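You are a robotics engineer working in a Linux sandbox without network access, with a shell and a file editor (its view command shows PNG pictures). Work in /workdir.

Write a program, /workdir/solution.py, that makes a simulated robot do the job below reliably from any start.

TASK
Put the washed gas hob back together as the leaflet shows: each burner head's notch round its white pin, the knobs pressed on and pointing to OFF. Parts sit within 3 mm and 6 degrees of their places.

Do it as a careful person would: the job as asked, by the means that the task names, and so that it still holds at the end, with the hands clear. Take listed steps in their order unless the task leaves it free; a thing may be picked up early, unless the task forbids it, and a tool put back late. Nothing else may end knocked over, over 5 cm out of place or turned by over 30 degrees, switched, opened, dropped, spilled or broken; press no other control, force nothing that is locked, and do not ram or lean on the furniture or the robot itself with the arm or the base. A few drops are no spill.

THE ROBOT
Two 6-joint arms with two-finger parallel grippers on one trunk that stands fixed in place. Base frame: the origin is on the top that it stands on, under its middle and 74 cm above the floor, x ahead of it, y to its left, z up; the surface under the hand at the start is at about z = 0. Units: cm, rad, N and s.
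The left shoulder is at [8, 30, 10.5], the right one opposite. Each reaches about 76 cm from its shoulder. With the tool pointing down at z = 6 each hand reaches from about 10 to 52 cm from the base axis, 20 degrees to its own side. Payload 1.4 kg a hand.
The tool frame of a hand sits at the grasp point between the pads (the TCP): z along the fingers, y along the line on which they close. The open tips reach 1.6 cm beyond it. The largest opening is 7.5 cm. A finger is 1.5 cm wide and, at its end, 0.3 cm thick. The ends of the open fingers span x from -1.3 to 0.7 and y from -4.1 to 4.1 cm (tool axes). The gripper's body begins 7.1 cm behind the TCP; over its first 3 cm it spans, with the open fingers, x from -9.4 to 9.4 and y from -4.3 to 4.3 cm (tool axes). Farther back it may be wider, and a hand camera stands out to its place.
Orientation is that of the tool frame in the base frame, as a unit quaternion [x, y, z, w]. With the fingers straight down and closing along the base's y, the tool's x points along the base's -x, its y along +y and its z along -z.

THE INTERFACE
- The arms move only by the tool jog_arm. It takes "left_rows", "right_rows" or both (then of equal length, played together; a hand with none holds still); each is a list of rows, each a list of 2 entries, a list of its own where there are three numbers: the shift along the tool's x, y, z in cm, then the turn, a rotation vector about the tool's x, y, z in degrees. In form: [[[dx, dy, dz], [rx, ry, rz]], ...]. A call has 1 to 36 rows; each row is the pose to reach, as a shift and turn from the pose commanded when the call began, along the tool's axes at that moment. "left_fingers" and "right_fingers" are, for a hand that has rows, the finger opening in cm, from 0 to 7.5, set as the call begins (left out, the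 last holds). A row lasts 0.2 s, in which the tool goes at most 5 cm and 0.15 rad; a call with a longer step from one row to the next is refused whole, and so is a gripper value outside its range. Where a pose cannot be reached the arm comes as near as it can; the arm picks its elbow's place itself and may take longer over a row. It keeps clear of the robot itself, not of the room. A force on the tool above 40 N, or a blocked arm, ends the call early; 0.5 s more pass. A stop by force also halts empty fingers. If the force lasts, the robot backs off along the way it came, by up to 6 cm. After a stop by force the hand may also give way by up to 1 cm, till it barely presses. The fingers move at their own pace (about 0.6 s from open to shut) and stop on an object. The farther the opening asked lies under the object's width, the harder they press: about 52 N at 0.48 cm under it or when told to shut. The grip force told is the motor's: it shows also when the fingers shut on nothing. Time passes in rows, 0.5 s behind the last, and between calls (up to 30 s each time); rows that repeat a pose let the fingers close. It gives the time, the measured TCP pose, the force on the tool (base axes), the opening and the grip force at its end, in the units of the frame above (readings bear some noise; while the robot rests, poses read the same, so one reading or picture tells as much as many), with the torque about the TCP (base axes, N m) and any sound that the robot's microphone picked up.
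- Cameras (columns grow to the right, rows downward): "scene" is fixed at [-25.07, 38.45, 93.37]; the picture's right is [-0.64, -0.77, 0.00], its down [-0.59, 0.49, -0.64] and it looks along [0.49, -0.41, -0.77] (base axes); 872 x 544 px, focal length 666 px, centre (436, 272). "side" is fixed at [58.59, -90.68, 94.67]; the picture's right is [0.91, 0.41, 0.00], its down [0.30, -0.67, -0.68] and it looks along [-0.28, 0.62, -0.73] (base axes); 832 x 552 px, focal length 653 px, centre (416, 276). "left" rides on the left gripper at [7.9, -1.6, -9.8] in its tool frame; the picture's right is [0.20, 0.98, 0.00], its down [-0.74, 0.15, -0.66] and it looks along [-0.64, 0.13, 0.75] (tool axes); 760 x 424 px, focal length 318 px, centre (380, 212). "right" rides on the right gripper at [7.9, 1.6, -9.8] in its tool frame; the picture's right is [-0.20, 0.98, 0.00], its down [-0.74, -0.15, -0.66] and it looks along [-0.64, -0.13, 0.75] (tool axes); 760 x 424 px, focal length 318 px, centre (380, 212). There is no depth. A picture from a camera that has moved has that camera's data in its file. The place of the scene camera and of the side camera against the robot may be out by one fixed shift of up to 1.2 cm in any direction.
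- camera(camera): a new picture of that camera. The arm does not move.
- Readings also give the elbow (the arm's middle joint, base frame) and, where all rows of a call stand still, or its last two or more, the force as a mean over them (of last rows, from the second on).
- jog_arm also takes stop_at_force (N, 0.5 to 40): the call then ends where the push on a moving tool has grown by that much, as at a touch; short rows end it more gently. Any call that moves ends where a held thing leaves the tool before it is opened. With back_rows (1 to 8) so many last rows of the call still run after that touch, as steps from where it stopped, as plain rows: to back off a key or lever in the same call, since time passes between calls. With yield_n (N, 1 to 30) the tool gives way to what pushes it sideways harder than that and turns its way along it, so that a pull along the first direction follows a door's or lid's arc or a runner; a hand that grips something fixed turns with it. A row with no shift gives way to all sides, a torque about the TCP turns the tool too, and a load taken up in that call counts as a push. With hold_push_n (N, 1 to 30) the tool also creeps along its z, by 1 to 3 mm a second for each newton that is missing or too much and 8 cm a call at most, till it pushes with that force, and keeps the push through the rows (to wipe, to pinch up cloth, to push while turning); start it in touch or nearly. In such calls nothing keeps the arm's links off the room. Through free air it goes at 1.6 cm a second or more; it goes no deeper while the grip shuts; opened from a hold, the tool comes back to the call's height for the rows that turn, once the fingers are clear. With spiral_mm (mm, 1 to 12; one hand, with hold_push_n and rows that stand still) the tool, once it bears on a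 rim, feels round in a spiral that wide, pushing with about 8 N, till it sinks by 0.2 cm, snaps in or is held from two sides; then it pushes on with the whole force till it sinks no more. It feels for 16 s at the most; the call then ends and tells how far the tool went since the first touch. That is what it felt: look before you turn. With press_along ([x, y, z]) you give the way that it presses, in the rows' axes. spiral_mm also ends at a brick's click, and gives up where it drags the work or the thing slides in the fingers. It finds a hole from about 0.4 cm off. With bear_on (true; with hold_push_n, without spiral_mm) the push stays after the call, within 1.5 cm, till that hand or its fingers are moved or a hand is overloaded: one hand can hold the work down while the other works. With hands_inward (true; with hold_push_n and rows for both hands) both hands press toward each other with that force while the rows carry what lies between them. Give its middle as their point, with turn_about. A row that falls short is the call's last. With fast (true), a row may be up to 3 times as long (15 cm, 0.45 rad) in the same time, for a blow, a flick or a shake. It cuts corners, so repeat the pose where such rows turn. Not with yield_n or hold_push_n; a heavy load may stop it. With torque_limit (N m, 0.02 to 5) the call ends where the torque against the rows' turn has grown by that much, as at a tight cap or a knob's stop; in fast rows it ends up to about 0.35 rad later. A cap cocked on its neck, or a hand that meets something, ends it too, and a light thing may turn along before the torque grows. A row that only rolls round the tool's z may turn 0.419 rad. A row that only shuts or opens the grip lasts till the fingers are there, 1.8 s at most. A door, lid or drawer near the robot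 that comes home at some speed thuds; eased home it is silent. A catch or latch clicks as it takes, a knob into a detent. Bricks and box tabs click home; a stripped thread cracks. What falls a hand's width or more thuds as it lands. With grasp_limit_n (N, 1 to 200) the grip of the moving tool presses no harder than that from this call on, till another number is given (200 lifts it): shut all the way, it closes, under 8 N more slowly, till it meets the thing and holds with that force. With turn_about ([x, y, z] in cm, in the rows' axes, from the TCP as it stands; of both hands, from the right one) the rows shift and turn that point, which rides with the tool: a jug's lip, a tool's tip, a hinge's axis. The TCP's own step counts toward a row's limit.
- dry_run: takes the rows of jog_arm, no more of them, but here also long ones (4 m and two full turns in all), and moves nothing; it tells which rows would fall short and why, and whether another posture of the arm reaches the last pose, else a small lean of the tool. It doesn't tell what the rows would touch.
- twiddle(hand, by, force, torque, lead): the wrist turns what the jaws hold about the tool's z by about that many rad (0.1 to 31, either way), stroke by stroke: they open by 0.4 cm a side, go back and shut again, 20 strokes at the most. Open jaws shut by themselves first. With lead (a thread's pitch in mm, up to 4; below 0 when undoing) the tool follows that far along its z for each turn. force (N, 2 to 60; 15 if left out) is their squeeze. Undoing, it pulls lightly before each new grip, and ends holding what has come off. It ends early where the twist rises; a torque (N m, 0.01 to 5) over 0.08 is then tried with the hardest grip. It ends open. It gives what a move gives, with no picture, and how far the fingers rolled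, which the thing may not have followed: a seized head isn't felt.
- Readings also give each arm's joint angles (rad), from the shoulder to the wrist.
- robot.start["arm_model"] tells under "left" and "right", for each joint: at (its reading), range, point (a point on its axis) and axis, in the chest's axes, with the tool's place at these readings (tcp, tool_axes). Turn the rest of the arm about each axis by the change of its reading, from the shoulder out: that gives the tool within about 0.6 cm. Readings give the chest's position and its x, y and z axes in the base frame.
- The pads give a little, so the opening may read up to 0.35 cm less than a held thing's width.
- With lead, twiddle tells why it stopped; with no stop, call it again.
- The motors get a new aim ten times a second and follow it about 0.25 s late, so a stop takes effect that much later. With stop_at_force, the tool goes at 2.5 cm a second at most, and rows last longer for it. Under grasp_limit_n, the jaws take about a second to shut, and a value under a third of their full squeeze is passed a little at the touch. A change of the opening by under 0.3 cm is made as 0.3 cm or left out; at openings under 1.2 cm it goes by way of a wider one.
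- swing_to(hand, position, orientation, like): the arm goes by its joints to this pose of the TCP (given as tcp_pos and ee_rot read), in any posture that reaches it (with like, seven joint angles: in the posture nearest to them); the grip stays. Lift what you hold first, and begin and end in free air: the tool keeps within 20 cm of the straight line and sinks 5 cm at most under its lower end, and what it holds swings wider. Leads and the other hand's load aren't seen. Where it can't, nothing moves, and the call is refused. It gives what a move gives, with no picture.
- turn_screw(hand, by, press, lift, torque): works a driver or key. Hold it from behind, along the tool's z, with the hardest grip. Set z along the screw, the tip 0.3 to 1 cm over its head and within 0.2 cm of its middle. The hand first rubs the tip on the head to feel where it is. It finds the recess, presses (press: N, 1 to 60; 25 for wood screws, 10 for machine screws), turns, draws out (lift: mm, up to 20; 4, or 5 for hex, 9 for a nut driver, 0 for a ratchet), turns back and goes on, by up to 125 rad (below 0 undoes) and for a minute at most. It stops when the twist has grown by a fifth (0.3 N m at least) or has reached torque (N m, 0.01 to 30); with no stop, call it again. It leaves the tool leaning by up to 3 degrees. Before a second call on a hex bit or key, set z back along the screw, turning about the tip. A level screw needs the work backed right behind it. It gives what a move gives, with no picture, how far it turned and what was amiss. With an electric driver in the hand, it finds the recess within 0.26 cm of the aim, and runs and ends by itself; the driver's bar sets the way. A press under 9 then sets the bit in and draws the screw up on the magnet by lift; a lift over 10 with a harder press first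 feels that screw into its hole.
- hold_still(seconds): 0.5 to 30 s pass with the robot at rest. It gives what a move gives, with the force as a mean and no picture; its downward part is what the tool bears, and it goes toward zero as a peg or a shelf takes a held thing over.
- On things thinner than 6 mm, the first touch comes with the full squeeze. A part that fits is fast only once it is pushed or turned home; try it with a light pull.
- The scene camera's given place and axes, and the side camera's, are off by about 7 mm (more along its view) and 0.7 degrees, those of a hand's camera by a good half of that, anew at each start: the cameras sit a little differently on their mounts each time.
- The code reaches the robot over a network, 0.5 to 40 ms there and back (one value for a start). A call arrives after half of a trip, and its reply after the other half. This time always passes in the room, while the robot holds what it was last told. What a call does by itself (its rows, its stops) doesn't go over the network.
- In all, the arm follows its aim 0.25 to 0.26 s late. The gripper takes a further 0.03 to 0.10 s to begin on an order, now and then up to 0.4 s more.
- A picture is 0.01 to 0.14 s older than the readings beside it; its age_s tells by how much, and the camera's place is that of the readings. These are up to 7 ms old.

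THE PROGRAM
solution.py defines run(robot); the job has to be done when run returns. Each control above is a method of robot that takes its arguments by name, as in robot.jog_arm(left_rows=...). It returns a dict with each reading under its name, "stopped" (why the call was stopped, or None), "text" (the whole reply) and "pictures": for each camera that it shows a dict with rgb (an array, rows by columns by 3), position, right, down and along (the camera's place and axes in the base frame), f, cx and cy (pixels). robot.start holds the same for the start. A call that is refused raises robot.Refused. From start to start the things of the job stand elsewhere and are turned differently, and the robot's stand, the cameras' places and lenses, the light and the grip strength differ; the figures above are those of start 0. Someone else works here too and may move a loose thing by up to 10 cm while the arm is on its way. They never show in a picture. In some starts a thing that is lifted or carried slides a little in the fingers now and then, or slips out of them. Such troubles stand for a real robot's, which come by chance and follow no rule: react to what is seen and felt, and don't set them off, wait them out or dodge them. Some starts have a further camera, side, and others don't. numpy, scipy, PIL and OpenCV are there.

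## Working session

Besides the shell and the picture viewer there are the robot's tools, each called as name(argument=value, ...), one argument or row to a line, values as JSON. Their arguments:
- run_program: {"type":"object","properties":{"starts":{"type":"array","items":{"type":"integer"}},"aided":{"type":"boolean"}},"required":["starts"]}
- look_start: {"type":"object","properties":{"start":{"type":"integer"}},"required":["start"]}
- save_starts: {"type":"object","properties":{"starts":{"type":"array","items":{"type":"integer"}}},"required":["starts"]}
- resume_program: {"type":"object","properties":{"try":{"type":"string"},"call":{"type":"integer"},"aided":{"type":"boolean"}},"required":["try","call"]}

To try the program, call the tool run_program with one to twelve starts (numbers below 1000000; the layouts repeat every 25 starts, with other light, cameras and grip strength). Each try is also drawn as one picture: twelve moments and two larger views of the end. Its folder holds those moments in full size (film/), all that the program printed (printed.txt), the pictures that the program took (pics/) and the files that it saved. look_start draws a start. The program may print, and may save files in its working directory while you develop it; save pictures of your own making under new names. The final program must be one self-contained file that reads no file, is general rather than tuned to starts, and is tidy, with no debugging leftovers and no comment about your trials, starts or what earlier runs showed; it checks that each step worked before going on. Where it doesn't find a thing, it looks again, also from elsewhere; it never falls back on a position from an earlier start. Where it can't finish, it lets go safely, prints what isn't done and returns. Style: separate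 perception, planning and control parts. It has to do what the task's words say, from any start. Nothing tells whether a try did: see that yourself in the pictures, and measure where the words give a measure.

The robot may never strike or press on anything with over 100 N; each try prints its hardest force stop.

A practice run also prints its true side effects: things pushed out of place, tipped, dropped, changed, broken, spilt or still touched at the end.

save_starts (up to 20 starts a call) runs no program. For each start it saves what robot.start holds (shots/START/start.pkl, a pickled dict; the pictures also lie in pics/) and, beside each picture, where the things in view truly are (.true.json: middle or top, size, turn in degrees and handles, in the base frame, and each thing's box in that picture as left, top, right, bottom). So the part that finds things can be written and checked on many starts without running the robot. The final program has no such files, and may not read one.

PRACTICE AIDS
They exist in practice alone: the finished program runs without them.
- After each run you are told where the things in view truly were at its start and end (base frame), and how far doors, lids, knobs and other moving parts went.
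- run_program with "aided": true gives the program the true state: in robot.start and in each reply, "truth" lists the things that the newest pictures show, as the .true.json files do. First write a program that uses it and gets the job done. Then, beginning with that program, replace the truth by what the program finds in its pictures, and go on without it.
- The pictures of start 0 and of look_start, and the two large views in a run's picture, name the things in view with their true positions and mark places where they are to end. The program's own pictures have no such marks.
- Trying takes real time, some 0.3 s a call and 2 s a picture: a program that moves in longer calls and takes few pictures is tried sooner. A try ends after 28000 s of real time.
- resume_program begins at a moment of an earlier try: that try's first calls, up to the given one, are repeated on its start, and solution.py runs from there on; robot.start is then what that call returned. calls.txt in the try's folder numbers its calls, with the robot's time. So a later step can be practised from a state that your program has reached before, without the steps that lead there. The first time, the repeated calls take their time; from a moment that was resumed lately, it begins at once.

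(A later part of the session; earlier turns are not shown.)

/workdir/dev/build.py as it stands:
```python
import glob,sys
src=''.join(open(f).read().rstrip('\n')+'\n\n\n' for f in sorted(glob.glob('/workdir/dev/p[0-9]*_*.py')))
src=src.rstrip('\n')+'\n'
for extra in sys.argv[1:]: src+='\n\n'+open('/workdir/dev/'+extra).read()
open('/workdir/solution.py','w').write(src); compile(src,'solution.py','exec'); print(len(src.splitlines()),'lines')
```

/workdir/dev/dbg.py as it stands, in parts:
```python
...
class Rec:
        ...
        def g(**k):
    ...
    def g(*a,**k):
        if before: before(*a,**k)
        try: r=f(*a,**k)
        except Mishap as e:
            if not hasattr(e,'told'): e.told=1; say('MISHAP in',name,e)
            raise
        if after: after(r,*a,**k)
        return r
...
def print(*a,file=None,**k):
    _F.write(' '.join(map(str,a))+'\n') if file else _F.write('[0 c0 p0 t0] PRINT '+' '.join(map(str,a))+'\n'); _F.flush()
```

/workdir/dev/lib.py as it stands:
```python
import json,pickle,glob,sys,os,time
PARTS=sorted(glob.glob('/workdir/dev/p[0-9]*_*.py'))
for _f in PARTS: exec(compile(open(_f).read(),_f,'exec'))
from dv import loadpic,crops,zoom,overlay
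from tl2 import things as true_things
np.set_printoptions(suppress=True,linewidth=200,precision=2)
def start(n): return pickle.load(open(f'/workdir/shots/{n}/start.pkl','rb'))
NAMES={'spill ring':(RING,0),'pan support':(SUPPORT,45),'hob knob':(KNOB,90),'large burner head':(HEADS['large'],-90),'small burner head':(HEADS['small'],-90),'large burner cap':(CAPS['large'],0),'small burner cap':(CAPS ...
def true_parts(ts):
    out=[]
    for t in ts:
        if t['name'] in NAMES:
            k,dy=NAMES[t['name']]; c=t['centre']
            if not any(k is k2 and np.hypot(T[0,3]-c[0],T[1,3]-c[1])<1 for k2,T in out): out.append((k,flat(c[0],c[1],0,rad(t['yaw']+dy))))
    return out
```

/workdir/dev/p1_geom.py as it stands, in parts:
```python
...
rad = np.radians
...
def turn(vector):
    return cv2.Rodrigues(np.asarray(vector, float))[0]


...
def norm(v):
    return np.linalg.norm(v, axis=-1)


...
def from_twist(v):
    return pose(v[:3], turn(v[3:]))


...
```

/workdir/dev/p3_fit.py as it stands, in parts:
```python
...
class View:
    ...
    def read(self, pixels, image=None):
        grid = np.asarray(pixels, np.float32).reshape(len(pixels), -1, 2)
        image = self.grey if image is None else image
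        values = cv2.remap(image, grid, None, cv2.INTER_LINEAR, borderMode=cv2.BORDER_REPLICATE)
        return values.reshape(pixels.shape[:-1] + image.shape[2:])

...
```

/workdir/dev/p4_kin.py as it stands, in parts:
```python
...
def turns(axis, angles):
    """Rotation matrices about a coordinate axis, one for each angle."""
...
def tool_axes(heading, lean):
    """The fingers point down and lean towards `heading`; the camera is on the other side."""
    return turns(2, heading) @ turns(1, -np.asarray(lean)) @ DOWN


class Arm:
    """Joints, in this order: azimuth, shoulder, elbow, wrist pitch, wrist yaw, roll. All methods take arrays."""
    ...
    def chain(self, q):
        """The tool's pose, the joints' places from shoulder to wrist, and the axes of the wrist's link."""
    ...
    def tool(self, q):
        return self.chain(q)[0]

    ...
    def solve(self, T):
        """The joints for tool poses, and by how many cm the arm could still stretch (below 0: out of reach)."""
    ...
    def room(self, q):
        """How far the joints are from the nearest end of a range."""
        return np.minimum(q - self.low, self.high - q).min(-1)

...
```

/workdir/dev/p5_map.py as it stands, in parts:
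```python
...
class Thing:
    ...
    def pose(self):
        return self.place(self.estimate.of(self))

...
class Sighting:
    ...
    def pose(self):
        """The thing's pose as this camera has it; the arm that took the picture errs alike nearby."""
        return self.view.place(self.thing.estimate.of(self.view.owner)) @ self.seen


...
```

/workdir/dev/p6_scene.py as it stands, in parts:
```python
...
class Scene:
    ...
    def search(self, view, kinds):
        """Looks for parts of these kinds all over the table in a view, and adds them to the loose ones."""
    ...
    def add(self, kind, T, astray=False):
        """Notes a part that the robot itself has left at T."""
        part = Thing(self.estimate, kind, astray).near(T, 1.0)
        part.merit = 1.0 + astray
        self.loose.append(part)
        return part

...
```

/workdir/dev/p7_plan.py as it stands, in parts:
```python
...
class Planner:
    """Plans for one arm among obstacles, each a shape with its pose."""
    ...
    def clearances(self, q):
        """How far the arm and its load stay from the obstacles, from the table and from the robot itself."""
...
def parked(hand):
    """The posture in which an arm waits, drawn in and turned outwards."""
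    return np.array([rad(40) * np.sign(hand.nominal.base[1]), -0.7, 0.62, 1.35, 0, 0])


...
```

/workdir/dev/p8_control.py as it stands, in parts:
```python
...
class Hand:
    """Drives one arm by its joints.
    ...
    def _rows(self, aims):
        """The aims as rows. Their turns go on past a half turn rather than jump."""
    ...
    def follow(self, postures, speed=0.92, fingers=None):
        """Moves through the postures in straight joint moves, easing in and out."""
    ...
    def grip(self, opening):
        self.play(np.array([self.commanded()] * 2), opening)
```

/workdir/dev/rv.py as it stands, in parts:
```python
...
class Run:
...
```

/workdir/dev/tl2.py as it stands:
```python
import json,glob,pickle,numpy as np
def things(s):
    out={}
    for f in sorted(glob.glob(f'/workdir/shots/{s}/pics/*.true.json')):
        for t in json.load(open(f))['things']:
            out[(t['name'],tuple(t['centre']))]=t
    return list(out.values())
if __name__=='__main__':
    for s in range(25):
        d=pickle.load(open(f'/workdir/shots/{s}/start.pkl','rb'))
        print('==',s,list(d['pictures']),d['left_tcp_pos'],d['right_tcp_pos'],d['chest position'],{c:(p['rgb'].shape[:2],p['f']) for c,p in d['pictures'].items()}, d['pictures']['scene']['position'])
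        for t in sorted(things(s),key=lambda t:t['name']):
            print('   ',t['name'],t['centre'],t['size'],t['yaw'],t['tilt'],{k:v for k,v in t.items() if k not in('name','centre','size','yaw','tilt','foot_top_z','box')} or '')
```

View /tmp/a.png

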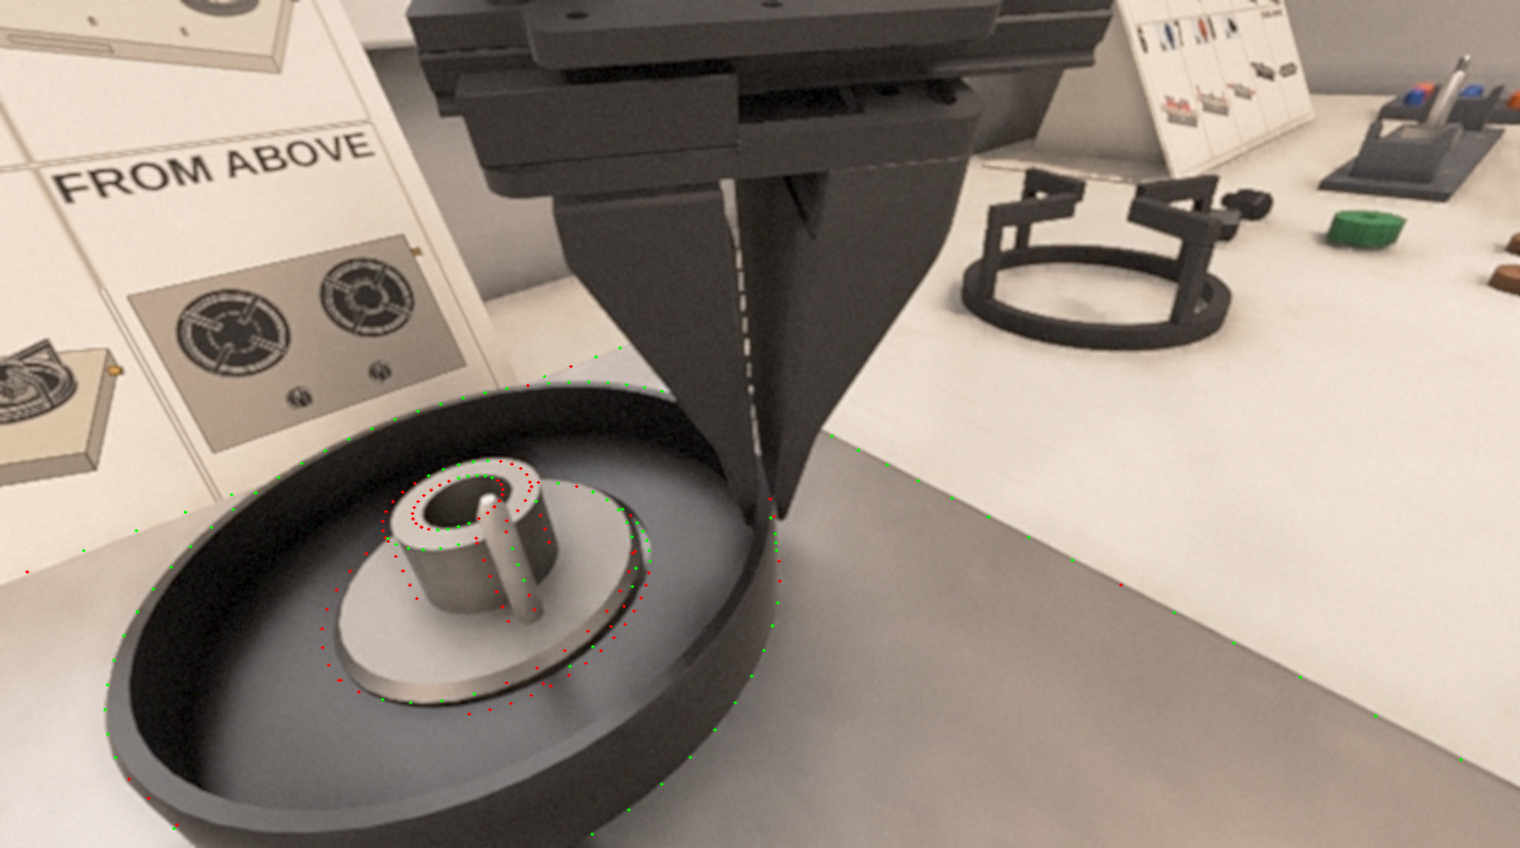

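```bash
cd /workdir/dev; python3 - <<'E'
from rv import *
import collections,re
C=collections.Counter()
for s in range(12):
    r=Run(f'017_start{s}_'[:-1]) if s!=1 else None
    d=f'/workdir/runs/017_start{s}'; log,_=pickle.load(open(d+'/log.pkl','rb'))
    for i,(n,k,rep) in enumerate(log):
        if isinstance(rep,str): C[s,n,'REF '+rep[:80]]+=1; continue
        if n=='dry_run': continue
        for l in rep['text'].split('\n'):
            if not re.match(r'(t|left_|right_|chest|left joints|right joints|heard)',l) and l.strip() and n!='camera':
                print(s,i,n,l[:260])
print(C)
E
sed -i 's|glob.glob(f./workdir/runs/{name}\*.)\[0\]|f"/workdir/runs/{name}"|' rv.py; sed -i 's|runs/$1\*/|runs/$1/|' tr
```

```text
2 256 jog_arm right hand out of reach, approached as far as the arm can: row 13 (row 13: the arm would meet the robot's body; short by 0.3 cm and 0.017 rad)
2 258 jog_arm right hand out of reach, approached as far as the arm can: row 3 (row 3: the arm would meet the robot's body; short by 0.3 cm and 0.017 rad)
2 262 jog_arm right hand out of reach, approached as far as the arm can: row 3 (row 3: the arm would meet the robot's body; short by 0.3 cm and 0.035 rad)
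4 133 jog_arm stopped in row 5 (left hand): the held thing left the tool; the commanded pose is now the measured one
4 149 jog_arm stopped in row 5 (left hand): the held thing left the tool; the commanded pose is now the measured one
7 288 jog_arm stopped in row 5 (left hand): the held thing left the tool; the commanded pose is now the measured one
7 492 jog_arm right hand out of reach, approached as far as the arm can: row 10 (row 10: the arm would meet the robot's body; short by 0.6 cm and 0.017 rad)
7 526 jog_arm right hand out of reach, approached as far as the arm can: row 16 (row 16: the arm would meet the robot's body; short by 0.5 cm and 0.017 rad)
9 113 jog_arm right hand out of reach, approached as far as the arm can: row 11 (row 11: the arm would meet the robot's body; short by 0.5 cm and 0.035 rad)
9 115 jog_arm right hand out of reach, approached as far as the arm can: row 1 (row 1: the arm would meet the robot's body; short by 0.4 cm and 0.017 rad)
9 348 jog_arm right hand out of reach, approached as far as the arm can: row 7 (row 7: joint 4 at its end (1 is at the shoulder); short by 0.7 cm and 0.0 rad)
10 136 jog_arm right hand out of reach, approached as far as the arm can: row 3 (row 3: the arm would meet the robot's body; short by 0.5 cm and 0.035 rad)
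10 138 jog_arm right hand out of reach, approached as far as the arm can: row 1 (row 1: the arm would meet the robot's body; short by 0.8 cm and 0.017 rad)
10 140 jog_arm right hand out of reach, approached as far as the arm can: row 23 (row 23: the arm would meet the robot's body; short by 0.3 cm and 0.052 rad)
10 149 jog_arm right hand out of reach, approached as far as the arm can: row 12 (row 12: joint 4 at its end (1 is at the shoulder); short by 0.6 cm and 0.017 rad)
10 150 jog_arm right hand out of reach, approached as far as the arm can: row 1 (row 1: joint 4 at its end (1 is at the shoulder); short by 0.4 cm and 0.035 rad)
10 152 jog_arm right hand out of reach, approached as far as the arm can: row 2 (row 2: joint 4 at its end (1 is at the shoulder); short by 0.8 cm and 0.035 rad)
10 153 jog_arm right hand out of reach, approached as far as the arm can: row 2 (row 2: joint 4 at its end (1 is at the shoulder); short by 0.6 cm and 0.017 rad)
10 169 jog_arm right hand out of reach, approached as far as the arm can: row 1 (row 1: the arm would meet the robot's body; short by 0.3 cm and 0.017 rad)
10 181 jog_arm right hand out of reach, approached as far as the arm can: row 5 (row 5: the arm would meet the robot's body; short by 0.4 cm and 0.035 rad)
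10 183 jog_arm right hand out of reach, approached as far as the arm can: row 1 (row 1: the arm would meet the robot's body; short by 0.5 cm and 0.017 rad)
10 184 jog_arm right hand out of reach, approached as far as the arm can: row 1 (row 1: the arm would meet the robot's body; short by 0.6 cm and 0.07 rad)
10 186 jog_arm right hand out of reach, approached as far as the arm can: row 1 (row 1: the arm would meet the robot's body; short by 0.3 cm and 0.017 rad)
10 187 jog_arm right hand out of reach, approached as far as the arm can: row 4 (row 4: the arm would meet the robot's body; short by 0.3 cm and 0.035 rad)
10 192 jog_arm right hand out of reach, approached as far as the arm can: row 6 (row 6: joint 4 at its end (1 is at the shoulder); short by 0.5 cm and 0.0 rad)
10 221 jog_arm left hand out of reach, approached as far as the arm can: row 12 (row 12: the arm would meet the robot's body; short by 0.6 cm and 0.017 rad)
10 223 jog_arm left hand out of reach, approached as far as the arm can: row 2 (row 2: the arm would meet the robot's body; short by 0.8 cm and 0.035 rad)
10 225 jog_arm left hand out of reach, approached as far as the arm can: row 2 (row 2: the arm would meet the robot's body; short by 0.8 cm and 0.035 rad)
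10 227 jog_arm left hand out of reach, approached as far as the arm can: row 2 (row 2: the arm would meet the robot's body; short by 0.6 cm and 0.017 rad)
11 187 jog_arm left hand out of reach, approached as far as the arm can: row 11 (row 11: the arm would meet the robot's body; short by 0.3 cm and 0.035 rad)
11 189 jog_arm left hand out of reach, approached as far as the arm can: row 1 (row 1: the arm would meet the robot's body; short by 0.5 cm and 0.017 rad)
Counter()
```

```bash
cd /workdir/dev; cat > k7.py <<'E'
from rv import *
import re
def rows_of(name,n0):
    log,_=pickle.load(open(f'/workdir/runs/{name}/log.pkl','rb')); st=start(n0%25); arms={s:Arm(st,s) for s in ('left','right')}; cmd={}; sure={}
    for i,(n,k,rep) in enumerate(log):
        if isinstance(rep,str): continue
        if n=='swing_to': cmd[k['hand']]=pose(k['position'],Rotation.from_quat(k['orientation']).as_matrix()); sure[k['hand']]=True
        if n=='jog_arm':
            s='left' if 'left_rows' in k else 'right'
            T=np.array([cmd[s]@from_twist(np.r_[a[0],rad(a[1])]) for a in k[s+'_rows']]); cmd[s]=T[-1]
            m=re.search(r'as far as the arm can: row (\d+) \(row \d+: (.*?);',rep['text'])
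            if sure[s]: yield i,s,arms[s],arms[s].solve(T)[0],m and (int(m[1])-1,m[2]),rep
            if m or rep['stopped']: sure[s]=False
if __name__=='__main__':
  for s in range(12):
    low=[]
    for i,side,arm,q,m,rep in rows_of(f'017_start{s}',s):
        own=Planner(arm,[]).clearances(q)[2]
        if m: print(s,i,side,m,'own',own[max(0,m[0]-3):m[0]+1],'q',q[m[0]],'tcp',arm.tool(q[m[0]])[:3,3]-arm.base,'w',rep[side+'_gripper_width'],'room',arm.room(q[m[0]]).round(3))
        elif own.min()<0.3: low.append((round(own.min(),2),i))
    print('  passed',sorted(low)[:4])
  print(arm.low,arm.high)
E
python3 k7.py | sed 's/np.float64//g'; ls g*.py; sed -n 1,30p g3.py
```

```text
  passed [((-1.36), 252), ((-1.12), 254), ((-1.02), 255), ((-0.59), 250)]
  passed []
2 256 right (12, "the arm would meet the robot's body") own [1.24 0.41 1.12 0.33] q [ 0.14 -0.43  1.02  1.   -0.01 -0.63] tcp [11.02 -1.25  1.96] w 5.18 room 0.465
  passed []
  passed [((0.03), 203), ((0.1), 206), ((0.14), 205)]
  passed []
  passed []
  passed []
7 492 right (9, "the arm would meet the robot's body") own [7.08 6.98 6.58 6.67] q [ 1.57  0.62 -0.21  0.86  0.13 -0.51] tcp [ 0.24 45.82  3.77] w 3.12 room 0.676
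  passed []
  passed []
9 113 right (10, "the arm would meet the robot's body") own [3.6  2.73 3.37 2.52] q [ 1.58 -0.54  0.98  0.92 -0.18  0.93] tcp [-0.6  15.74  3.72] w 7.5 room 0.504
  passed []
10 136 right (2, "the arm would meet the robot's body") own [2.48 2.9  2.34] q [ 1.29 -0.33  0.85  1.14 -0.14 -0.65] tcp [ 8.04 10.11  5.37] w 7.5 room 0.392
10 221 left (11, "the arm would meet the robot's body") own [9.06 7.8  8.77 7.54] q [-1.38  0.6  -0.1   0.5  -0.12  0.16] tcp [  8.48 -49.76   3.16] w 7.49 room 1.032
  passed []
11 187 left (10, "the arm would meet the robot's body") own [ 0.77 -0.01  0.57 -0.21] q [ 0.32 -0.31  0.88  0.84 -0.1   0.31] tcp [16.62  5.23  3.  ] w 7.5 room 0.602
  passed []
[-3.02 -1.54 -1.54 -1.54 -1.54 -2.06] [2.58 2.06 1.48 1.54 1.54 2.06]
g1.py
g2.py
g3.py
gf.py
gm.py
from lib import *
H=pickle.load(open('hobs.pkl','rb'))
for n,name in ((7,'knob'),(14,'small burner head'),(16,'large burner head'),(18,'knob'),(4,'knob')):
    st=start(n); P=H[n][0]; tp=true_parts(true_things(n)); arms={s:Arm(st,s) for s in('left','right')}
    for i,(k,T) in enumerate(tp):
        if k.name!=name: continue
        obs=[(HOB.shape,P),(LEAFLET,P),(WALL,P),(MAST,np.eye(4))]
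        s,a=min(arms.items(),key=lambda x:norm(x[1].base-T[:3,3]))
        d=T[:3,3]-a.base
        if norm(d)>20 and n!=16: continue
        print(n,name,T[:2,3],'r %.1f az %.0f yaw %.0f'%(norm(d),np.degrees(np.arctan2(d[1],d[0])),np.degrees(yaw_of(T))),'hobframe',apply(inv(P),T[:3,3])[:2])
        for rise in (0,2.5,5):
            rows=[]
            for h in HOLDS[k]:
                pl=Planner(a,obs,h.opening); q,sl=a.solve(shifted(T@h.tool,rise*UP))
                c,ht,own=pl.clearances(q); rows.append((min(c-.12,own-.3,(a.room(q)-.06)*10,sl),c,own,a.room(q),h.cost,q))
            r=max(rows,key=lambda r:r[0]); print('   ',rise,np.array(r[:5]),r[5])
print(a.low,a.high)
```

```bash
cd /workdir/dev; grep -l dry_run *.py; for f in $(grep -l dry_run *.py | grep -v "^p8\|k7"); do echo "== $f"; cut -c1-220 $f | head -40; done; grep -l "dry" ../runs/*/calls.txt | head -8; python3 - <<'E'
import pickle,collections
C=collections.Counter()
for s in range(12):
    log,_=pickle.load(open(f'/workdir/runs/017_start{s}/log.pkl','rb'))
    for n,k,rep in log:
        if n=='dry_run' and 'short' in rep['text']: C[rep['text'][:500]]+=1
for t,c in C.most_common(3): print(c,t)
E
```

```text
ex3.py
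p8_control.py
== ex3.py
import pickle
def run(robot):
    arm=Arm(robot.start,'right'); rng=np.random.default_rng(0); out=[]
    T0=pose([36,-30,10],tool_axes(0,0.2))
    robot.swing_to(hand='right',position=T0[:3,3].tolist(),orientation=Rotation.from_matrix(T0[:3,:3]).as_quat().tolist())
    while len(out)<420:
        az=rng.uniform(-1.5,1.5) if len(out)<300 else rng.uniform(0.9,2.0); r=rng.uniform(8,26) if len(out)<300 else rng.uniform(14,36)
        T=pose(arm.base+[r*np.cos(az),r*np.sin(az),rng.uniform(2,14)],tool_axes(az+rng.uniform(-2.2,2.2),rng.uniform(-0.4,0.6)))
        q,sl=arm.solve(T)
        if sl<1 or arm.room(q)<0.05: continue
        qs=np.linspace(arm.solve(T0)[0],q,9)[1:]
        rows=[[(v:=twist(inv(T0)@t))[:3].tolist(),np.degrees(v[3:]).tolist()] for t in arm.tool(qs)]
        try:
            res=robot.dry_run(right_rows=rows); out.append((q,res['text']))
        except robot.Refused as e: out.append((q,'REFUSED '+str(e)))
    pickle.dump(out,open('dry.pkl','wb'))
../runs/005_start0/calls.txt
../runs/011_start0/calls.txt
../runs/012_start0/calls.txt
../runs/013_start0/calls.txt
../runs/013_start2/calls.txt
../runs/014_start0/calls.txt
../runs/015_start0/calls.txt
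../runs/015_start3/calls.txt
1 right hand would fall short: row 5, 6, 7, 8 (row 5: the arm would meet the robot's body; short by 0.5 cm and 0.07 rad; no clear posture reaches the last pose from here; it does with the tool turned by [-0.209, 0.157, 0.0] rad about the base axes)
1 right hand would fall short: row 16 (row 16: the arm would meet the robot's body; short by 1.5 cm and 0.227 rad; no clear posture reaches the last pose from here; it does with the tool turned by [0.506, -0.122, -0.017] rad about the base axes)
1 right hand would fall short: row 8 (row 8: the arm would meet the robot's body; short by 1.3 cm and 0.105 rad; no clear posture reaches the last pose from here; it does with the tool turned by [0.471, -0.122, -0.192] rad about the base axes)
```

```bash
cd /workdir/dev; cat > ex4.py <<'E'
import pickle,re
def run(robot):
    hands=[Hand(robot,s) for s in ('left','right')]; out=[]
    rng=np.random.default_rng(int(abs(robot.start['left_tcp_pos'][0]*1000+robot.start['right_tcp_pos'][1]*77777)))
    for h in hands: h.follow([parked(h)])
    try:
      for h in hands:
        arm=h.nominal; inward=-np.sign(arm.base[1])
        for opening in (7.5,2.2,5.2):
            home=np.array([inward*0.5,0.0,0.0,1.2,0,0]); h.follow([np.r_[home[0],parked(h)[1:]],home],fingers=opening); h.grip(opening); n=0
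            while n<110:
                mode=rng.integers(5)
                if mode<2: az=rng.uniform(-1.6,1.2); r=rng.uniform(7,17); z=rng.uniform(1.5,9)
                elif mode<4: az=rng.uniform(1.0,2.2); r=rng.uniform(11,36); z=rng.uniform(1.5,12)
                else: az=rng.uniform(1.25,2.0); r=rng.uniform(36,58); z=rng.uniform(1.5,12)
                az*=inward
                lean=rng.uniform(-0.5,0.6) if mode<4 else rng.uniform(0,0.8)
                T=pose(arm.base+[r*np.cos(az),r*np.sin(az),z],tool_axes(az+rng.uniform(-2.0,2.0)*(1 if mode<4 else .5),lean))
                a0=az if mode<2 else inward*min(abs(az),1.15) if rng.random()<.6 else az
                r0=r+9 if mode<2 else r
                T0=pose(arm.base+[r0*np.cos(a0),r0*np.sin(a0),z+(0 if a0!=az or mode<2 else 7)],turn((0,0,a0-az))@T[:3,:3])
                (q0,q),sl=arm.solve(np.array([T0,T]))
                if sl.min()<1 or min(arm.room(q),arm.room(q0))<0.05: continue
                qs=np.r_[np.linspace(home,q0,7)[1:],np.linspace(q0,q,31)[1:]]; n+=1
                try: t=robot.dry_run(**h._rows(qs))['text']
                except robot.Refused as e: t='REFUSED '+str(e)
                out.append((h.side,opening,qs,t))
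        h.follow([np.r_[home[0],parked(h)[1:]],parked(h)])
    finally: pickle.dump(out,open('dry.pkl','wb'))
E
python3 build.py ex4.py
```

```text
2129 lines
```

run_program(
  starts=[0,9,11],
  aided=true,
)

```text
start 0: the program ran to its end; ended at 62 s after 678 calls; force stops 0; side effects: none; picture: runs/018_start0/film.png
truly, at the start (base frame, cm): spill ring middle [34.0, 8.6, 0.9], turned -135.0 degrees; large burner head middle [21.4, -14.4, 1.3], turned 97.0 degrees; large burner cap middle [20.4, -22.9, 0.8], turned 177.0 degrees; pan support middle [56.7, 24.8, 3.1], turned 157.0 degrees; spill ring middle [37.2, -48.7, 0.9], turned -81.0 degrees; small burner head middle [18.8, -31.1, 1.3], turned -55.0 degrees; small burner cap middle [19.1, 19.8, 0.8], turned -8.0 degrees; pan support middle [15.1, -63.2, 3.1], turned 94.0 degrees; hob knob middle [48.7, 4.4, 1.5], turned 179.0 degrees; hob knob middle [14.9, -38.9, 1.5], turned 134.0 degrees; new spray plate middle [39.5, 50.5, 0.8], turned -90.0 degrees; hob leaflet middle [63.8, -23.9, 13.3], turned -92.0 degrees; limescaled spray plate middle [28.5, 50.5, 0.8], turned -90.0 degrees; clamping knob middle [18.5, 51.5, 0.9], turned -90.0 degrees; spray head leaflet middle [56.4, 65.5, 13.3], turned -90.0 degrees
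truly, at the end (base frame, cm): spill ring middle [34.0, 8.6, 0.9], turned -135.0 degrees; large burner head middle [21.4, -14.4, 1.3], turned 97.0 degrees; large burner cap middle [20.4, -22.9, 0.8], turned 177.0 degrees; pan support middle [56.7, 24.8, 3.1], turned 157.0 degrees; spill ring middle [37.2, -48.7, 0.9], turned -81.0 degrees; small burner head middle [18.8, -31.1, 1.3], turned -55.0 degrees; small burner cap middle [19.1, 19.8, 0.8], turned -8.0 degrees; pan support middle [15.1, -63.2, 3.1], turned 94.0 degrees; hob knob middle [48.7, 4.4, 1.5], turned 179.0 degrees; hob knob middle [14.9, -38.9, 1.5], turned 134.0 degrees; clamping knob middle [18.5, 51.5, 0.9], turned -90.0 degrees; limescaled spray plate middle [28.5, 50.5, 0.8], turned -90.0 degrees; new spray plate middle [39.5, 50.5, 0.8], turned -90.0 degrees; spray guard middle [18.5, 79.0, 1.3], turned -90.0 degrees

start 9: the program ran to its end; ended at 42 s after 678 calls; force stops 0; side effects: none; picture: runs/018_start9/film.png
truly, at the start (base frame, cm): spill ring middle [16.6, 9.8, 0.9], turned 163.0 degrees; large burner head middle [6.5, -14.7, 1.3], turned -36.0 degrees; large burner cap middle [24.1, -30.4, 0.8], turned -48.0 degrees; pan support middle [-13.1, 13.6, 3.1], turned -164.0 degrees; spill ring middle [53.4, -27.3, 0.9], turned 60.0 degrees; small burner head middle [54.2, -53.6, 1.3], turned -34.0 degrees; small burner cap middle [22.8, 26.7, 0.8], turned 121.0 degrees; pan support middle [69.7, -35.6, 3.1], turned 42.0 degrees; hob knob middle [10.8, -7.6, 1.5], turned -44.0 degrees; hob knob middle [33.2, -31.7, 1.5], turned 138.0 degrees; hob leaflet middle [54.1, 5.0, 13.3], turned -47.0 degrees; bearing ring middle [70.4, -58.3, 0.5],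 turned -45.0 degrees
truly, at the end (base frame, cm): spill ring middle [16.6, 9.8, 0.9], turned 163.0 degrees; large burner head middle [6.5, -14.7, 1.3], turned -36.0 degrees; large burner cap middle [24.1, -30.4, 0.8], turned -48.0 degrees; pan support middle [-13.1, 13.6, 3.1], turned -164.0 degrees; spill ring middle [53.4, -27.3, 0.9], turned 60.0 degrees; small burner head middle [54.2, -53.6, 1.3], turned -34.0 degrees; small burner cap middle [22.8, 26.7, 0.8], turned 121.0 degrees; pan support middle [69.7, -35.6, 3.1], turned 42.0 degrees; hob knob middle [10.8, -7.6, 1.5], turned -44.0 degrees; hob knob middle [33.2, -31.7, 1.5], turned 138.0 degrees; new spray plate middle [-14.8, 42.4, 0.8], turned -45.0 degrees; spray head leaflet middle [-13.5, 65.0, 13.3], turned -45.0 degrees; limescaled spray plate middle [-22.6, 34.6, 0.8], turned -45.0 degrees

start 11: the program ran to its end; ended at 43 s after 678 calls; force stops 0; side effects: none; picture: runs/018_start11/film.png
truly, at the start (base frame, cm): spill ring middle [42.8, 65.3, 0.9], turned 168.0 degrees; large burner head middle [27.7, 68.7, 1.3], turned -45.0 degrees; large burner cap middle [22.6, 35.5, 0.8], turned 119.0 degrees; pan support middle [38.2, 85.7, 3.1], turned -66.0 degrees; spill ring middle [36.9, 11.5, 0.9], turned -163.0 degrees; small burner head middle [16.6, 21.1, 1.3], turned 45.0 degrees; small burner cap middle [19.0, 69.0, 0.8], turned -98.0 degrees; pan support middle [37.5, -9.2, 3.1], turned -90.0 degrees; hob knob middle [18.9, 44.9, 1.5], turned -47.0 degrees; hob knob middle [16.6, 54.7, 1.5], turned -167.0 degrees; end plug middle [44.1, -27.8, 1.0], turned -115.0 degrees; thumb nut middle [36.5, -25.0, 0.9], turned -90.0 degrees; end plug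 middle [44.1, -20.7, 1.0], turned -65.0 degrees; bearing ring middle [28.5, -28.5, 0.5], turned -90.0 degrees; bearing ring middle [28.5, -21.0, 0.5], turned -90.0 degrees; hob leaflet middle [64.3, 37.5, 13.3], turned -89.0 degrees
truly, at the end (base frame, cm): spill ring middle [42.8, 65.3, 0.9], turned 168.0 degrees; large burner head middle [27.7, 68.7, 1.3], turned -45.0 degrees; large burner cap middle [22.6, 35.5, 0.8], turned 119.0 degrees; pan support middle [38.2, 85.7, 3.1], turned -66.0 degrees; spill ring middle [36.9, 11.5, 0.9], turned -163.0 degrees; small burner head middle [16.6, 21.1, 1.3], turned 45.0 degrees; small burner cap middle [19.0, 69.0, 0.8], turned -98.0 degrees; pan support middle [37.5, -9.2, 3.1], turned -90.0 degrees; hob knob middle [18.9, 44.9, 1.5], turned -47.0 degrees; hob knob middle [16.6, 54.7, 1.5], turned -167.0 degrees; bearing ring middle [28.5, -28.5, 0.5], turned -90.0 degrees; wash arm middle [27.0, -55.0, 1.2], turned -90.0 degrees; bearing ring middle [28.5, -21.0, 0.5], turned -90.0 degrees; thumb nut middle [36.5, -25.0, 0.9], turned -90.0 degrees; end plug middle [44.1, -27.8, 1.0], turned -115.0 degrees; end plug middle [44.1, -20.7, 1.0], turned -65.0 degrees
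```

```bash
cd /workdir/dev; cat > g4.py <<'E'
from lib import *
import re,collections
def load():
    D=[]
    for s in (0,9,11):
        st=start(s); arms={x:Arm(st,x) for x in ('left','right')}
        for side,op,qs,t in pickle.load(open(f'/workdir/runs/018_start{s}/dry.pkl','rb')):
            if 'REFUSED' in t: continue
            m=re.search(r'fall short: row ([\d, ]+) \(row \d+: (.*?);',t)
            rows=[int(x)-1 for x in m[1].split(',')] if m else []
            D.append(dict(s=s,side=side,op=op,qs=qs,arm=arms[side],rows=rows,why=m and m[2],t=t))
    return D
if __name__=='__main__':
    D=load(); print(len(D),collections.Counter(d['why'] for d in D)); print({(d['s'],tuple(d['arm'].base)) for d in D})
    print([d['t'][:300] for d in D if d['rows']][:2])
    B=[d for d in D if d['rows'] and 'body' in d['why'] and d['rows'][0]>6]
    print(len(B))
    own=np.array([Planner(d['arm'],[]).clearances(d['qs'][d['rows'][0]])[2] for d in B])
    print(np.histogram(own,bins=np.arange(-5,12)))
E
python3 g4.py
```

```text
1980 Counter({"the arm would meet the robot's body": 939, None: 931, 'the arm would meet the other arm': 110})
{(9, (np.float64(6.0), np.float64(-30.0), np.float64(0.0))), (9, (np.float64(6.0), np.float64(30.0), np.float64(0.0))), (0, (np.float64(6.0), np.float64(-30.0), np.float64(0.0))), (11, (np.float64(6.0), np.float64(-30.0), np.float64(0.0))), (11, (np.float64(6.0), np.float64(30.0), np.float64(0.0))), (0, (np.float64(6.0), np.float64(30.0), np.float64(0.0)))}
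["left hand would fall short: row 29, 30, 31, 32, 33, 34, 35, 36 (row 29: the arm would meet the robot's body; short by 0.6 cm and 0.017 rad; no clear posture reaches the last pose from here; it does with the tool turned by [0.07, 0.244, -0.052] rad about the base axes)", "left hand would fall short: row 35, 36 (row 35: the arm would meet the robot's body; short by 0.4 cm and 0.017 rad; no clear posture reaches the last pose from here; it does with the tool turned by [-0.506, -0.035, 0.14] rad about the base axes)"]
782
(array([  1,  29,  88, 151, 225, 186,  55,  15,   2,   3,   6,   5,   2,   1,   0,   3]), array([-5, -4, -3, -2, -1,  0,  1,  2,  3,  4,  5,  6,  7,  8,  9, 10, 11]))
```

```bash
cd /workdir/dev; cat > g5.py <<'E'
from g4 import *
from scipy.optimize import least_squares
D=load(); rng=np.random.default_rng(int(sys.argv[1]) if len(sys.argv)>1 else 0)
arm=[d['arm'] for d in D if d['side']=='right'][0]
def canon(d,q): return q*( [-1,1,1,1,-1,-1] if d['side']=='left' else 1)
Bq,Bo,Pq,Po,Bw=[],[],[],[],[]
for d in D:
    qs=d['qs']; f=d['rows'][0] if d['rows'] else 36
    if 6<f<36:
        x=float(re.search(r'short by ([\d.]+) cm',d['t'])[1]); step=norm(arm.tool(qs[f])[:3,3]-arm.tool(qs[f-1])[:3,3])
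        Bq.append(canon(d,qs[f]+(qs[f-1]-qs[f])*min(x/step,2))); Bo.append(d['op']); Bw.append(d['why'])
    if f==36: Pq.append(canon(d,qs[35])); Po.append(d['op'])
Bq,Bo,Pq,Po=map(np.array,(Bq,Bo,Pq,Po)); Q=np.r_[Bq,Pq]; O=np.r_[Bo,Po]; nb=len(Bq)
T,(sh,el,fo,wr),WA=arm.chain(Q); RA=turns(2,Q[:,0]); RF=RA@turns(1,Q[:,1]+Q[:,2])
def seg(p,a,b):
    a=a[...,None,:]; s=(b[...,None,:]-a); t=np.clip(((p-a)*s).sum(-1)/(s*s).sum(-1),0,1); return norm(p-a-t[...,None]*s)
fing=np.array([(0,0.3,0.6,1),(-1,0.5,-2,1.2),(-3,1,-5,2.5)])
pair=np.array([(-4.4,4,-8.5,4),(8.5,2,-11.8,2.1),(0,4,-8,3),(-7,2,-8,3)])
solo=np.array([(-4.4,0,-11,6),(4,0,-12,3),(-4.4,0,-16,4)])
wrist=np.array([(0,0,4,4.),(-7.4,0,0,4.5)])
fore=np.array([(8,0,6,4.),(14,0,6,4),(19,0,6,4)])
obs=np.array([(0,0,0,0,0,6,5.5),(2,-2,10.5,2,2,10.5,4.5),(0,0,0,0,0,3,5.5),(0,0,4,-6.5,0,34,2),(6,30,0,6,30,8,6.1),(3.9,0,0,0,0,0,0)],float)
arrs=[fing,pair,solo,wrist,fore,obs]; x0=np.concatenate([a.ravel() for a in arrs])
def unpack(x):
    out=[];i=0
    for a in arrs: out.append(x[i:i+a.size].reshape(a.shape)); i+=a.size
    return out
def table(x):
    fi,pa,so,w,f,ob=unpack(x); m=np.array([1,-1,1,1])
    F=np.repeat(fi[None],len(Q),0); F[:,:,1]+=O[:,None]/2
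    S=np.concatenate([F,F*m,np.broadcast_to(np.r_[pa,pa*m,so],(len(Q),2*len(pa)+len(so),4))],1)
    P=T[:,None,:3,3]+S[...,:3]@np.swapaxes(T[:,:3,:3],1,2); nt=P.shape[1]
    P=np.concatenate([P,wr[:,None]+w[:,:3]@np.swapaxes(WA,1,2),el[:,None]+f[:,:3]@np.swapaxes(RF,1,2)],1); R=np.r_[S[0,:,3],w[:,3],f[:,3]]
    out=[seg(P,arm.base+RA@o[:3],arm.base+RA@o[3:6])-o[6] for o in ob[:2]]+[seg(P,o[:3],o[3:6])-o[6] for o in ob[2:5]]
    up=seg(P,sh,el)-ob[5,0]; up[:,nt:]=50; out.append(up); out[1][:,nt+2:]=50; out[0][:,nt+2:]=50
    return np.stack(out,-1)-R[:,None]
def clear(x): return table(x).min((1,2))
def res(x):
    c=clear(x); return np.r_[c[:nb],np.minimum(c[nb:]+.3,0),(x-x0)*0.03]
if __name__=='__main__':
    x=x0+rng.normal(size=len(x0))*0.3
    for sc in (1.0,0.4):
        x=least_squares(res,x,loss='soft_l1',f_scale=sc,max_nfev=25).x
    c=clear(x); print(nb,'rms',c[:nb].std(),np.quantile(c[:nb],[.01,.05,.25,.5,.75,.95,.99]),'pass<-.5',(c[nb:]<-.5).mean())
    for a in unpack(x): print(a.round(1).tolist())
    t=table(x)[:nb]; k=t.reshape(nb,-1).argmin(1); C=np.zeros(t.shape[1:],int); np.add.at(C,np.unravel_index(k,t.shape[1:]),1); print(C.T)
    pickle.dump(x,open('/tmp/gx.pkl','wb'))
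E
time python3 g5.py
```

```text
842 rms 0.6143609721250766 [-1.52 -0.85 -0.22  0.03  0.33  1.13  1.92] pass<-.5 0.05692803437164339
[[-0.1, -0.2, 0.2, 2.6], [0.6, 2.2, -4.7, 1.5], [-8.3, 1.8, -6.2, 2.2]]
[[-5.3, 8.1, -10.2, 0.8], [9.9, 2.2, -10.7, 1.4], [0.4, 6.9, -10.4, 1.0], [-10.6, 3.4, -4.2, -0.1]]
[[-7.2, 0.0, -8.1, 3.7], [5.5, 1.8, -8.6, 1.3], [-4.4, -0.0, -16.0, 4.0]]
[[1.9, 0.3, 8.3, 3.1], [-7.4, 0.0, 0.0, 4.5]]
[[8.0, 0.0, 6.0, 4.0], [14.0, -0.0, 6.0, 4.0], [19.0, -0.0, 6.0, 4.0]]
[[2.7, -3.5, 9.6, 4.3, 0.8, 9.1, 1.9], [7.5, -2.5, 13.6, 8.4, 1.3, 13.7, 0.4], [1.4, -0.5, 1.8, -1.0, 0.2, 7.2, 3.3], [2.2, -0.6, 4.8, -7.7, 1.2, 33.5, 0.5], [5.6, 27.2, -1.9, -3.5, 29.6, 18.2, 7.6], [1.4, -0.0, 0.0, -0.0, 0.0, -0.0, 0.0]]
[[ 6 46  2 11 48  2  3 24  4  0  3 14 10  0  0  2  0  0  0  0  0  0]
 [ 1 28  2  0 16 14  1 22 23  0 11 16 27  0 10 82  0  0  0  0  0  0]
 [58 12 23 11  1  1  1 17  2  6  0  9  1  5  3  4  0  2  0  0  0  0]
 [ 0  2 24  0  0 11 10 25  6  4  0  9  0  2 10  4  0 24  0  0  0  0]
 [29  7  9  5  0  3  4  3  8  6  0  0  0 10  0  0  0  1  0  0  0  0]
 [ 0  0  0  0  0  0  0  9  0  0  0 33  0  0  0  0  0  0  0  0  0  0]]
real	1m45.306s
user	1m36.368s
sys	0m11.970s
```

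```bash
cd /workdir/dev; cat > g6.py <<'E'
import sys; seed=int(sys.argv[1]); sys.argv=sys.argv[:1]
from g5 import *
rng=np.random.default_rng(seed)
RU=RA@turns(1,Q[:,1]); N=len(Q); I=np.broadcast_to(np.eye(3),(N,3,3)); RT=T[:,:3,:3]; PT=T[:,:3,3]
# spheres: kind 0 finger pair, 1 pair, 2 solo, 3 wrist link, 4 forearm
S=np.array([(0,0.3,0.6,1.5),(-1,0.8,-2,1.5),(-5,1.5,-5.5,2),(0,1.5,-5.5,2), (-5,7,-10,1.5),(9.5,2.2,-11,1.5),(0,7,-10,1.5),(-8,3,-7,1.5),(-7,3,-11,2), (5,0,-9,2),(-4.4,0,-12,4.5), (1,0,7,3),(-7.4,0,0,4), (10,0,6,3.5),(17,0,6,3.5)],float)
K=np.array([0]*4+[1]*5+[2]*2+[3]*2+[4]*2); S+=rng.normal(size=S.shape)*.5
idx=np.r_[np.arange(len(S)),np.flatnonzero(K<2)]; sg=np.r_[np.ones(len(S)),-np.ones((K<2).sum())]; KK=K[idx]
FR=np.stack([RT if k<3 else WA if k==3 else RF for k in KK],1); FP=np.stack([PT if k<3 else wr if k==3 else el for k in KK],1)
C=np.array([(0,0,0,0,0,6,4.5),(2,-2.5,10.5,2,2.5,10.5,3.5),(0,0,3,0,0,24,3),(0,0,0,0,0,3,5),(0,0,4,-6.5,0,34,2),(6,30,0,6,30,8,5.5),(7,29,10,-5,20,30,4)],float); C+=rng.normal(size=C.shape)*.3
CR=np.stack([RA,RA,RU,I,I,I,I],1); CP=np.stack([arm.base+0*sh,arm.base+0*sh,sh]+[0*sh]*4,1)
mask=np.zeros((len(idx),len(C))); mask[KK>=3,:3]=50; mask[(KK==3),:2]=0
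S0,C0=S.copy(),C.copy(); isb=np.arange(N)<nb; test=rng.random(N)<0.15
def ev(S,C,temp):
    L=np.repeat(S[idx,:3][None],N,0); L[...,1]=(L[...,1]+(KK==0)*O[:,None]/2)*sg
    P=FP+np.einsum('nkij,nkj->nki',FR,L); A=CP+np.einsum('ncij,cj->nci',CR,C[:,:3]); B=CP+np.einsum('ncij,cj->nci',CR,C[:,3:6])
    s=(B-A)[:,None]; d=P[:,:,None]-A[:,None]; t=np.clip((d*s).sum(-1)/(s*s).sum(-1),0,1); v=d-t[...,None]*s; n=norm(v)
    c=n-S[idx,3][:,None]-C[:,6]+mask; m=c.min((1,2)); w=np.exp(-(c-m[:,None,None])/temp); w/=w.sum((1,2),keepdims=True)
    r=np.where(isb,m,np.minimum(m+.3,0)); g=r/np.sqrt(r*r+.3**2)*~test; w=w*g[:,None,None]; u=v/n[...,None]*w[...,None]
    gL=np.einsum('nkij,nki->kj',FR,u.sum(2)); gL[:,1]*=sg; gS=np.zeros_like(S); np.add.at(gS,idx,np.c_[gL,-w.sum((0,2))])
    gC=np.c_[-np.einsum('ncij,nci->cj',CR,(u*(1-t)[...,None]).sum(1)),-np.einsum('ncij,nci->cj',CR,(u*t[...,None]).sum(1)),-w.sum((0,1))]
    return m,gS,gC,c
m1=[0,0]; m2=[0,0]; IT=1500
for it in range(IT):
    f=it/IT; m,*g,_=ev(S,C,0.5*(1-f)+.04)
    for j,(X,X0) in enumerate(((S,S0),(C,C0))):
        gg=g[j]+0.08*(X-X0); m1[j]=.9*m1[j]+.1*gg; m2[j]=.98*m2[j]+.02*gg*gg; X-=0.08*(1.02-f)*m1[j]/(np.sqrt(m2[j])+.3)
    S[:,3]=np.maximum(S[:,3],0)
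m,_,_,c=ev(S.round(1),C.round(1),.1)
print(seed,'train',m[isb&~test].std(),'test',m[isb&test].std(),np.quantile(m[isb],[.01,.05,.25,.5,.75,.95,.99]),(m[~isb]<-.5).mean())
print(S.round(1).tolist()); print(C.round(1).tolist())
k=c[:nb].reshape(nb,-1).argmin(1); a,b=np.unravel_index(k,c.shape[1:]); print(np.bincount(idx[a],minlength=len(S)),np.bincount(b))
E
export OMP_NUM_THREADS=1; (timeout 500 python3 g6.py 1 > /tmp/o1 &  timeout 500 python3 g6.py 2 > /tmp/o2; wait); cat /tmp/o1 /tmp/o2
```

```text
1 train 0.39929285014590943 test 0.6154910689429126 [-1.06 -0.64 -0.2  -0.01  0.24  0.75  1.29] 0.03007518796992481
[[0.1, -0.4, 0.8, 1.2], [-1.1, 0.1, -5.6, 2.7], [-8.0, 1.4, -4.7, 1.0], [4.1, 4.3, -6.4, 0.0], [-2.3, 6.9, -9.0, 0.0], [9.0, 1.6, -10.4, 1.2], [-1.5, 9.5, -6.6, 0.0], [-10.6, 1.0, -9.1, 0.1], [-8.3, 6.9, -9.8, 0.5], [5.7, -5.7, -5.2, 0.3], [-3.8, -0.4, -11.2, 5.0], [1.5, -1.0, 7.6, 3.6], [-7.2, 0.9, -0.4, 4.3], [10.4, -0.3, 6.4, 3.0], [17.5, 0.2, 5.3, 3.6]]
[[1.6, -3.0, 0.0, 6.7, 0.6, 9.8, 0.7], [5.0, -4.3, 9.0, 5.9, 1.5, 12.0, 0.9], [3.6, -2.3, 0.5, 0.6, -3.0, 23.9, 1.1], [4.0, 0.8, 1.8, 1.6, 1.4, 8.1, 1.8], [4.3, -2.3, 3.9, -7.6, 1.4, 33.3, 0.6], [7.2, 21.0, 2.9, 8.9, 29.2, 8.1, 3.1], [6.9, 29.5, 10.5, -2.1, 18.1, 29.9, 1.6]]
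[ 81 184  74  48  27 236  60  23  26  29  10  42   1   0   1] [ 99 189 180 101 176  53  44]
2 train 0.49927219830590186 test 0.5750282232038259 [-0.81 -0.54 -0.2  -0.01  0.19  0.92  1.96] 0.024704618689581095
[[-0.0, -0.3, 0.7, 3.1], [-0.4, 1.3, -5.9, 3.4], [-8.1, 1.4, -5.6, 3.1], [-2.4, 2.5, -5.0, 2.2], [-2.3, 11.8, -7.9, 0.0], [9.1, 0.1, -9.2, 1.9], [4.2, 9.8, -6.5, 0.1], [-10.7, 0.8, -7.0, 1.0], [-8.4, 4.1, -11.9, 3.4], [8.5, 1.6, -11.1, 3.4], [-4.8, 2.3, -14.3, 6.3], [0.1, 0.9, 7.8, 4.0], [-8.3, 0.6, 0.5, 3.3], [10.1, 0.6, 6.0, 4.0], [18.2, 1.2, 5.4, 4.3]]
[[-0.3, -0.3, 0.2, 1.8, 0.8, 4.7, 3.4], [2.8, -1.8, 9.8, 3.5, 0.3, 10.7, 1.6], [2.0, -1.4, 2.6, -3.5, -0.9, 23.1, 1.2], [1.7, -0.1, 2.2, -0.3, -0.0, 7.4, 2.1], [2.2, -0.1, 5.0, -8.2, -0.5, 33.2, -0.1], [6.0, 23.2, 1.8, 6.4, 29.9, 6.9, 3.7], [3.3, 29.1, 9.0, -2.5, 19.4, 30.1, 1.2]]
[108 127  81  56  42  83  76  18  11 181  12  46   0   0   1] [ 40 266 161 152 127  57  39]
```

```bash
cd /workdir/dev; python3 - <<'E'
s=open('g6.py').read()
s=s.replace("RU=RA@","""SIDE=np.array([1 if d['side']=='right' else -1 for d in D if d['rows'] and 6<d['rows'][0]<36]+[1 if d['side']=='right' else -1 for d in D if not d['rows']])
RU=RA@""")
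s=s.replace("mask=np.zeros(","MI=np.c_[np.ones(N),SIDE,np.ones(N)]\nif seed%2: CR[:,:3]=CR[:,:3]*MI[:,None,None,:]\nmask=np.zeros(")
s=s.replace("C+=rng.normal(size=C.shape)*.3","C+=rng.normal(size=C.shape)*.1; C[:,6]+=1; C[0]=(0,0,0,0,0,4,5)").replace("S+=rng.normal(size=S.shape)*.5","S+=rng.normal(size=S.shape)*.2")
s=s.replace("0.08*(X-X0)","0.25*(X-X0)").replace("IT=1500","IT=900")
s+="""
for nm,sel in (('own',b<3),('mast',(b==3)|(b==4)),('other',b>4)): print(nm,[ (m[:nb][sel&(SIDE[:nb]==x)].mean().round(2),m[:nb][sel&(SIDE[:nb]==x)].std().round(2)) for x in (1,-1)])
"""
open('g7.py','w').write(s)
E
export OMP_NUM_THREADS=1; (timeout 500 python3 g7.py 1 > /tmp/o1 &  timeout 500 python3 g7.py 2 > /tmp/o2; wait); cat /tmp/o1 /tmp/o2 | sed 's/np.float64//g'
```

```text
1 train 0.3959108816977297 test 0.5701767457247193 [-0.95 -0.67 -0.2  -0.01  0.2   0.7   1.34] 0.027926960257787327
[[-0.1, -0.3, 0.5, 2.3], [-2.7, 0.3, -2.3, 2.6], [-8.1, 1.4, -5.8, 2.4], [-0.6, 1.2, -6.4, 2.9], [-3.9, 11.3, -7.8, 0.0], [9.3, 5.5, -12.0, 0.4], [3.5, 9.4, -8.0, 0.1], [-9.0, 0.8, -7.2, 1.6], [-8.8, 4.0, -11.8, 2.5], [8.4, 1.4, -11.4, 2.7], [-3.6, -0.5, -9.9, 5.8], [0.6, 0.5, 7.7, 3.4], [-7.3, 0.2, 0.1, 3.8], [10.1, -0.1, 6.2, 3.3], [17.2, -0.0, 5.8, 3.4]]
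[[-0.2, 0.1, 0.1, 1.4, 0.1, 5.1, 4.4], [3.6, -2.9, 10.4, 3.7, 2.7, 11.2, 1.1], [2.9, -0.2, -0.6, 1.4, 1.8, 23.9, 1.1], [2.0, 0.2, 1.4, -0.2, 0.0, 7.5, 2.8], [2.3, -0.4, 4.9, -7.7, -0.1, 33.5, 0.5], [4.7, 24.5, 2.0, 5.5, 30.5, 5.9, 5.8], [4.4, 30.2, 9.7, -3.2, 18.6, 29.9, 2.0]]
[ 87  33  84 137  51  72  88  16  15 202  13  44   0   0   0] [ 36 111 321 151 127  54  42]
own [((0.02), (0.42)), ((0.06), (0.48))]
mast [((-0.06), (0.35)), ((-0.05), (0.3))]
other [((-0.01), (0.57)), ((0.02), (0.49))]
2 train 0.5789248317139054 test 0.6135615769256051 [-0.89 -0.55 -0.17  0.04  0.25  1.12  2.54] 0.015037593984962405
[[0.1, -0.3, 1.0, 2.2], [-3.0, 0.9, -1.4, 1.8], [-7.3, 0.8, -7.0, 3.6], [-0.3, 1.2, -6.0, 2.8], [-4.8, 10.9, -8.9, 0.0], [10.1, 0.1, -11.2, 0.6], [2.1, 10.4, -9.7, 0.0], [-8.6, 2.9, -5.3, 1.8], [-7.5, 3.8, -11.3, 2.9], [7.4, 1.4, -11.5, 3.4], [-4.6, -0.5, -11.3, 6.3], [0.9, 0.8, 8.2, 3.0], [-7.7, 1.2, -0.7, 5.1], [10.0, 0.2, 6.0, 3.7], [17.6, 0.9, 5.6, 4.3]]
[[-0.3, -0.1, 0.2, 2.5, 1.5, 4.6, 3.8], [2.6, -1.5, 10.4, 3.9, 0.3, 10.8, 2.0], [3.1, -0.7, 2.7, -1.3, 0.6, 23.7, 1.1], [0.1, -0.0, 0.0, -0.3, 0.0, 2.6, 4.6], [2.3, -0.1, 5.0, -9.1, -0.4, 32.9, 0.9], [4.7, 25.0, 1.2, 4.6, 31.1, 6.4, 6.4], [5.8, 30.4, 10.3, -2.8, 19.4, 30.4, 1.8]]
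[107  37  79 151  45  32  67  27   4 236  15  40   1   0   1] [ 31 235 201  78 204  51  42]
own [((0.2), (0.66)), ((0.2), (0.7))]
mast [((-0.0), (0.38)), ((0.07), (0.36))]
other [((-0.02), (0.52)), ((-0.06), (0.46))]
```

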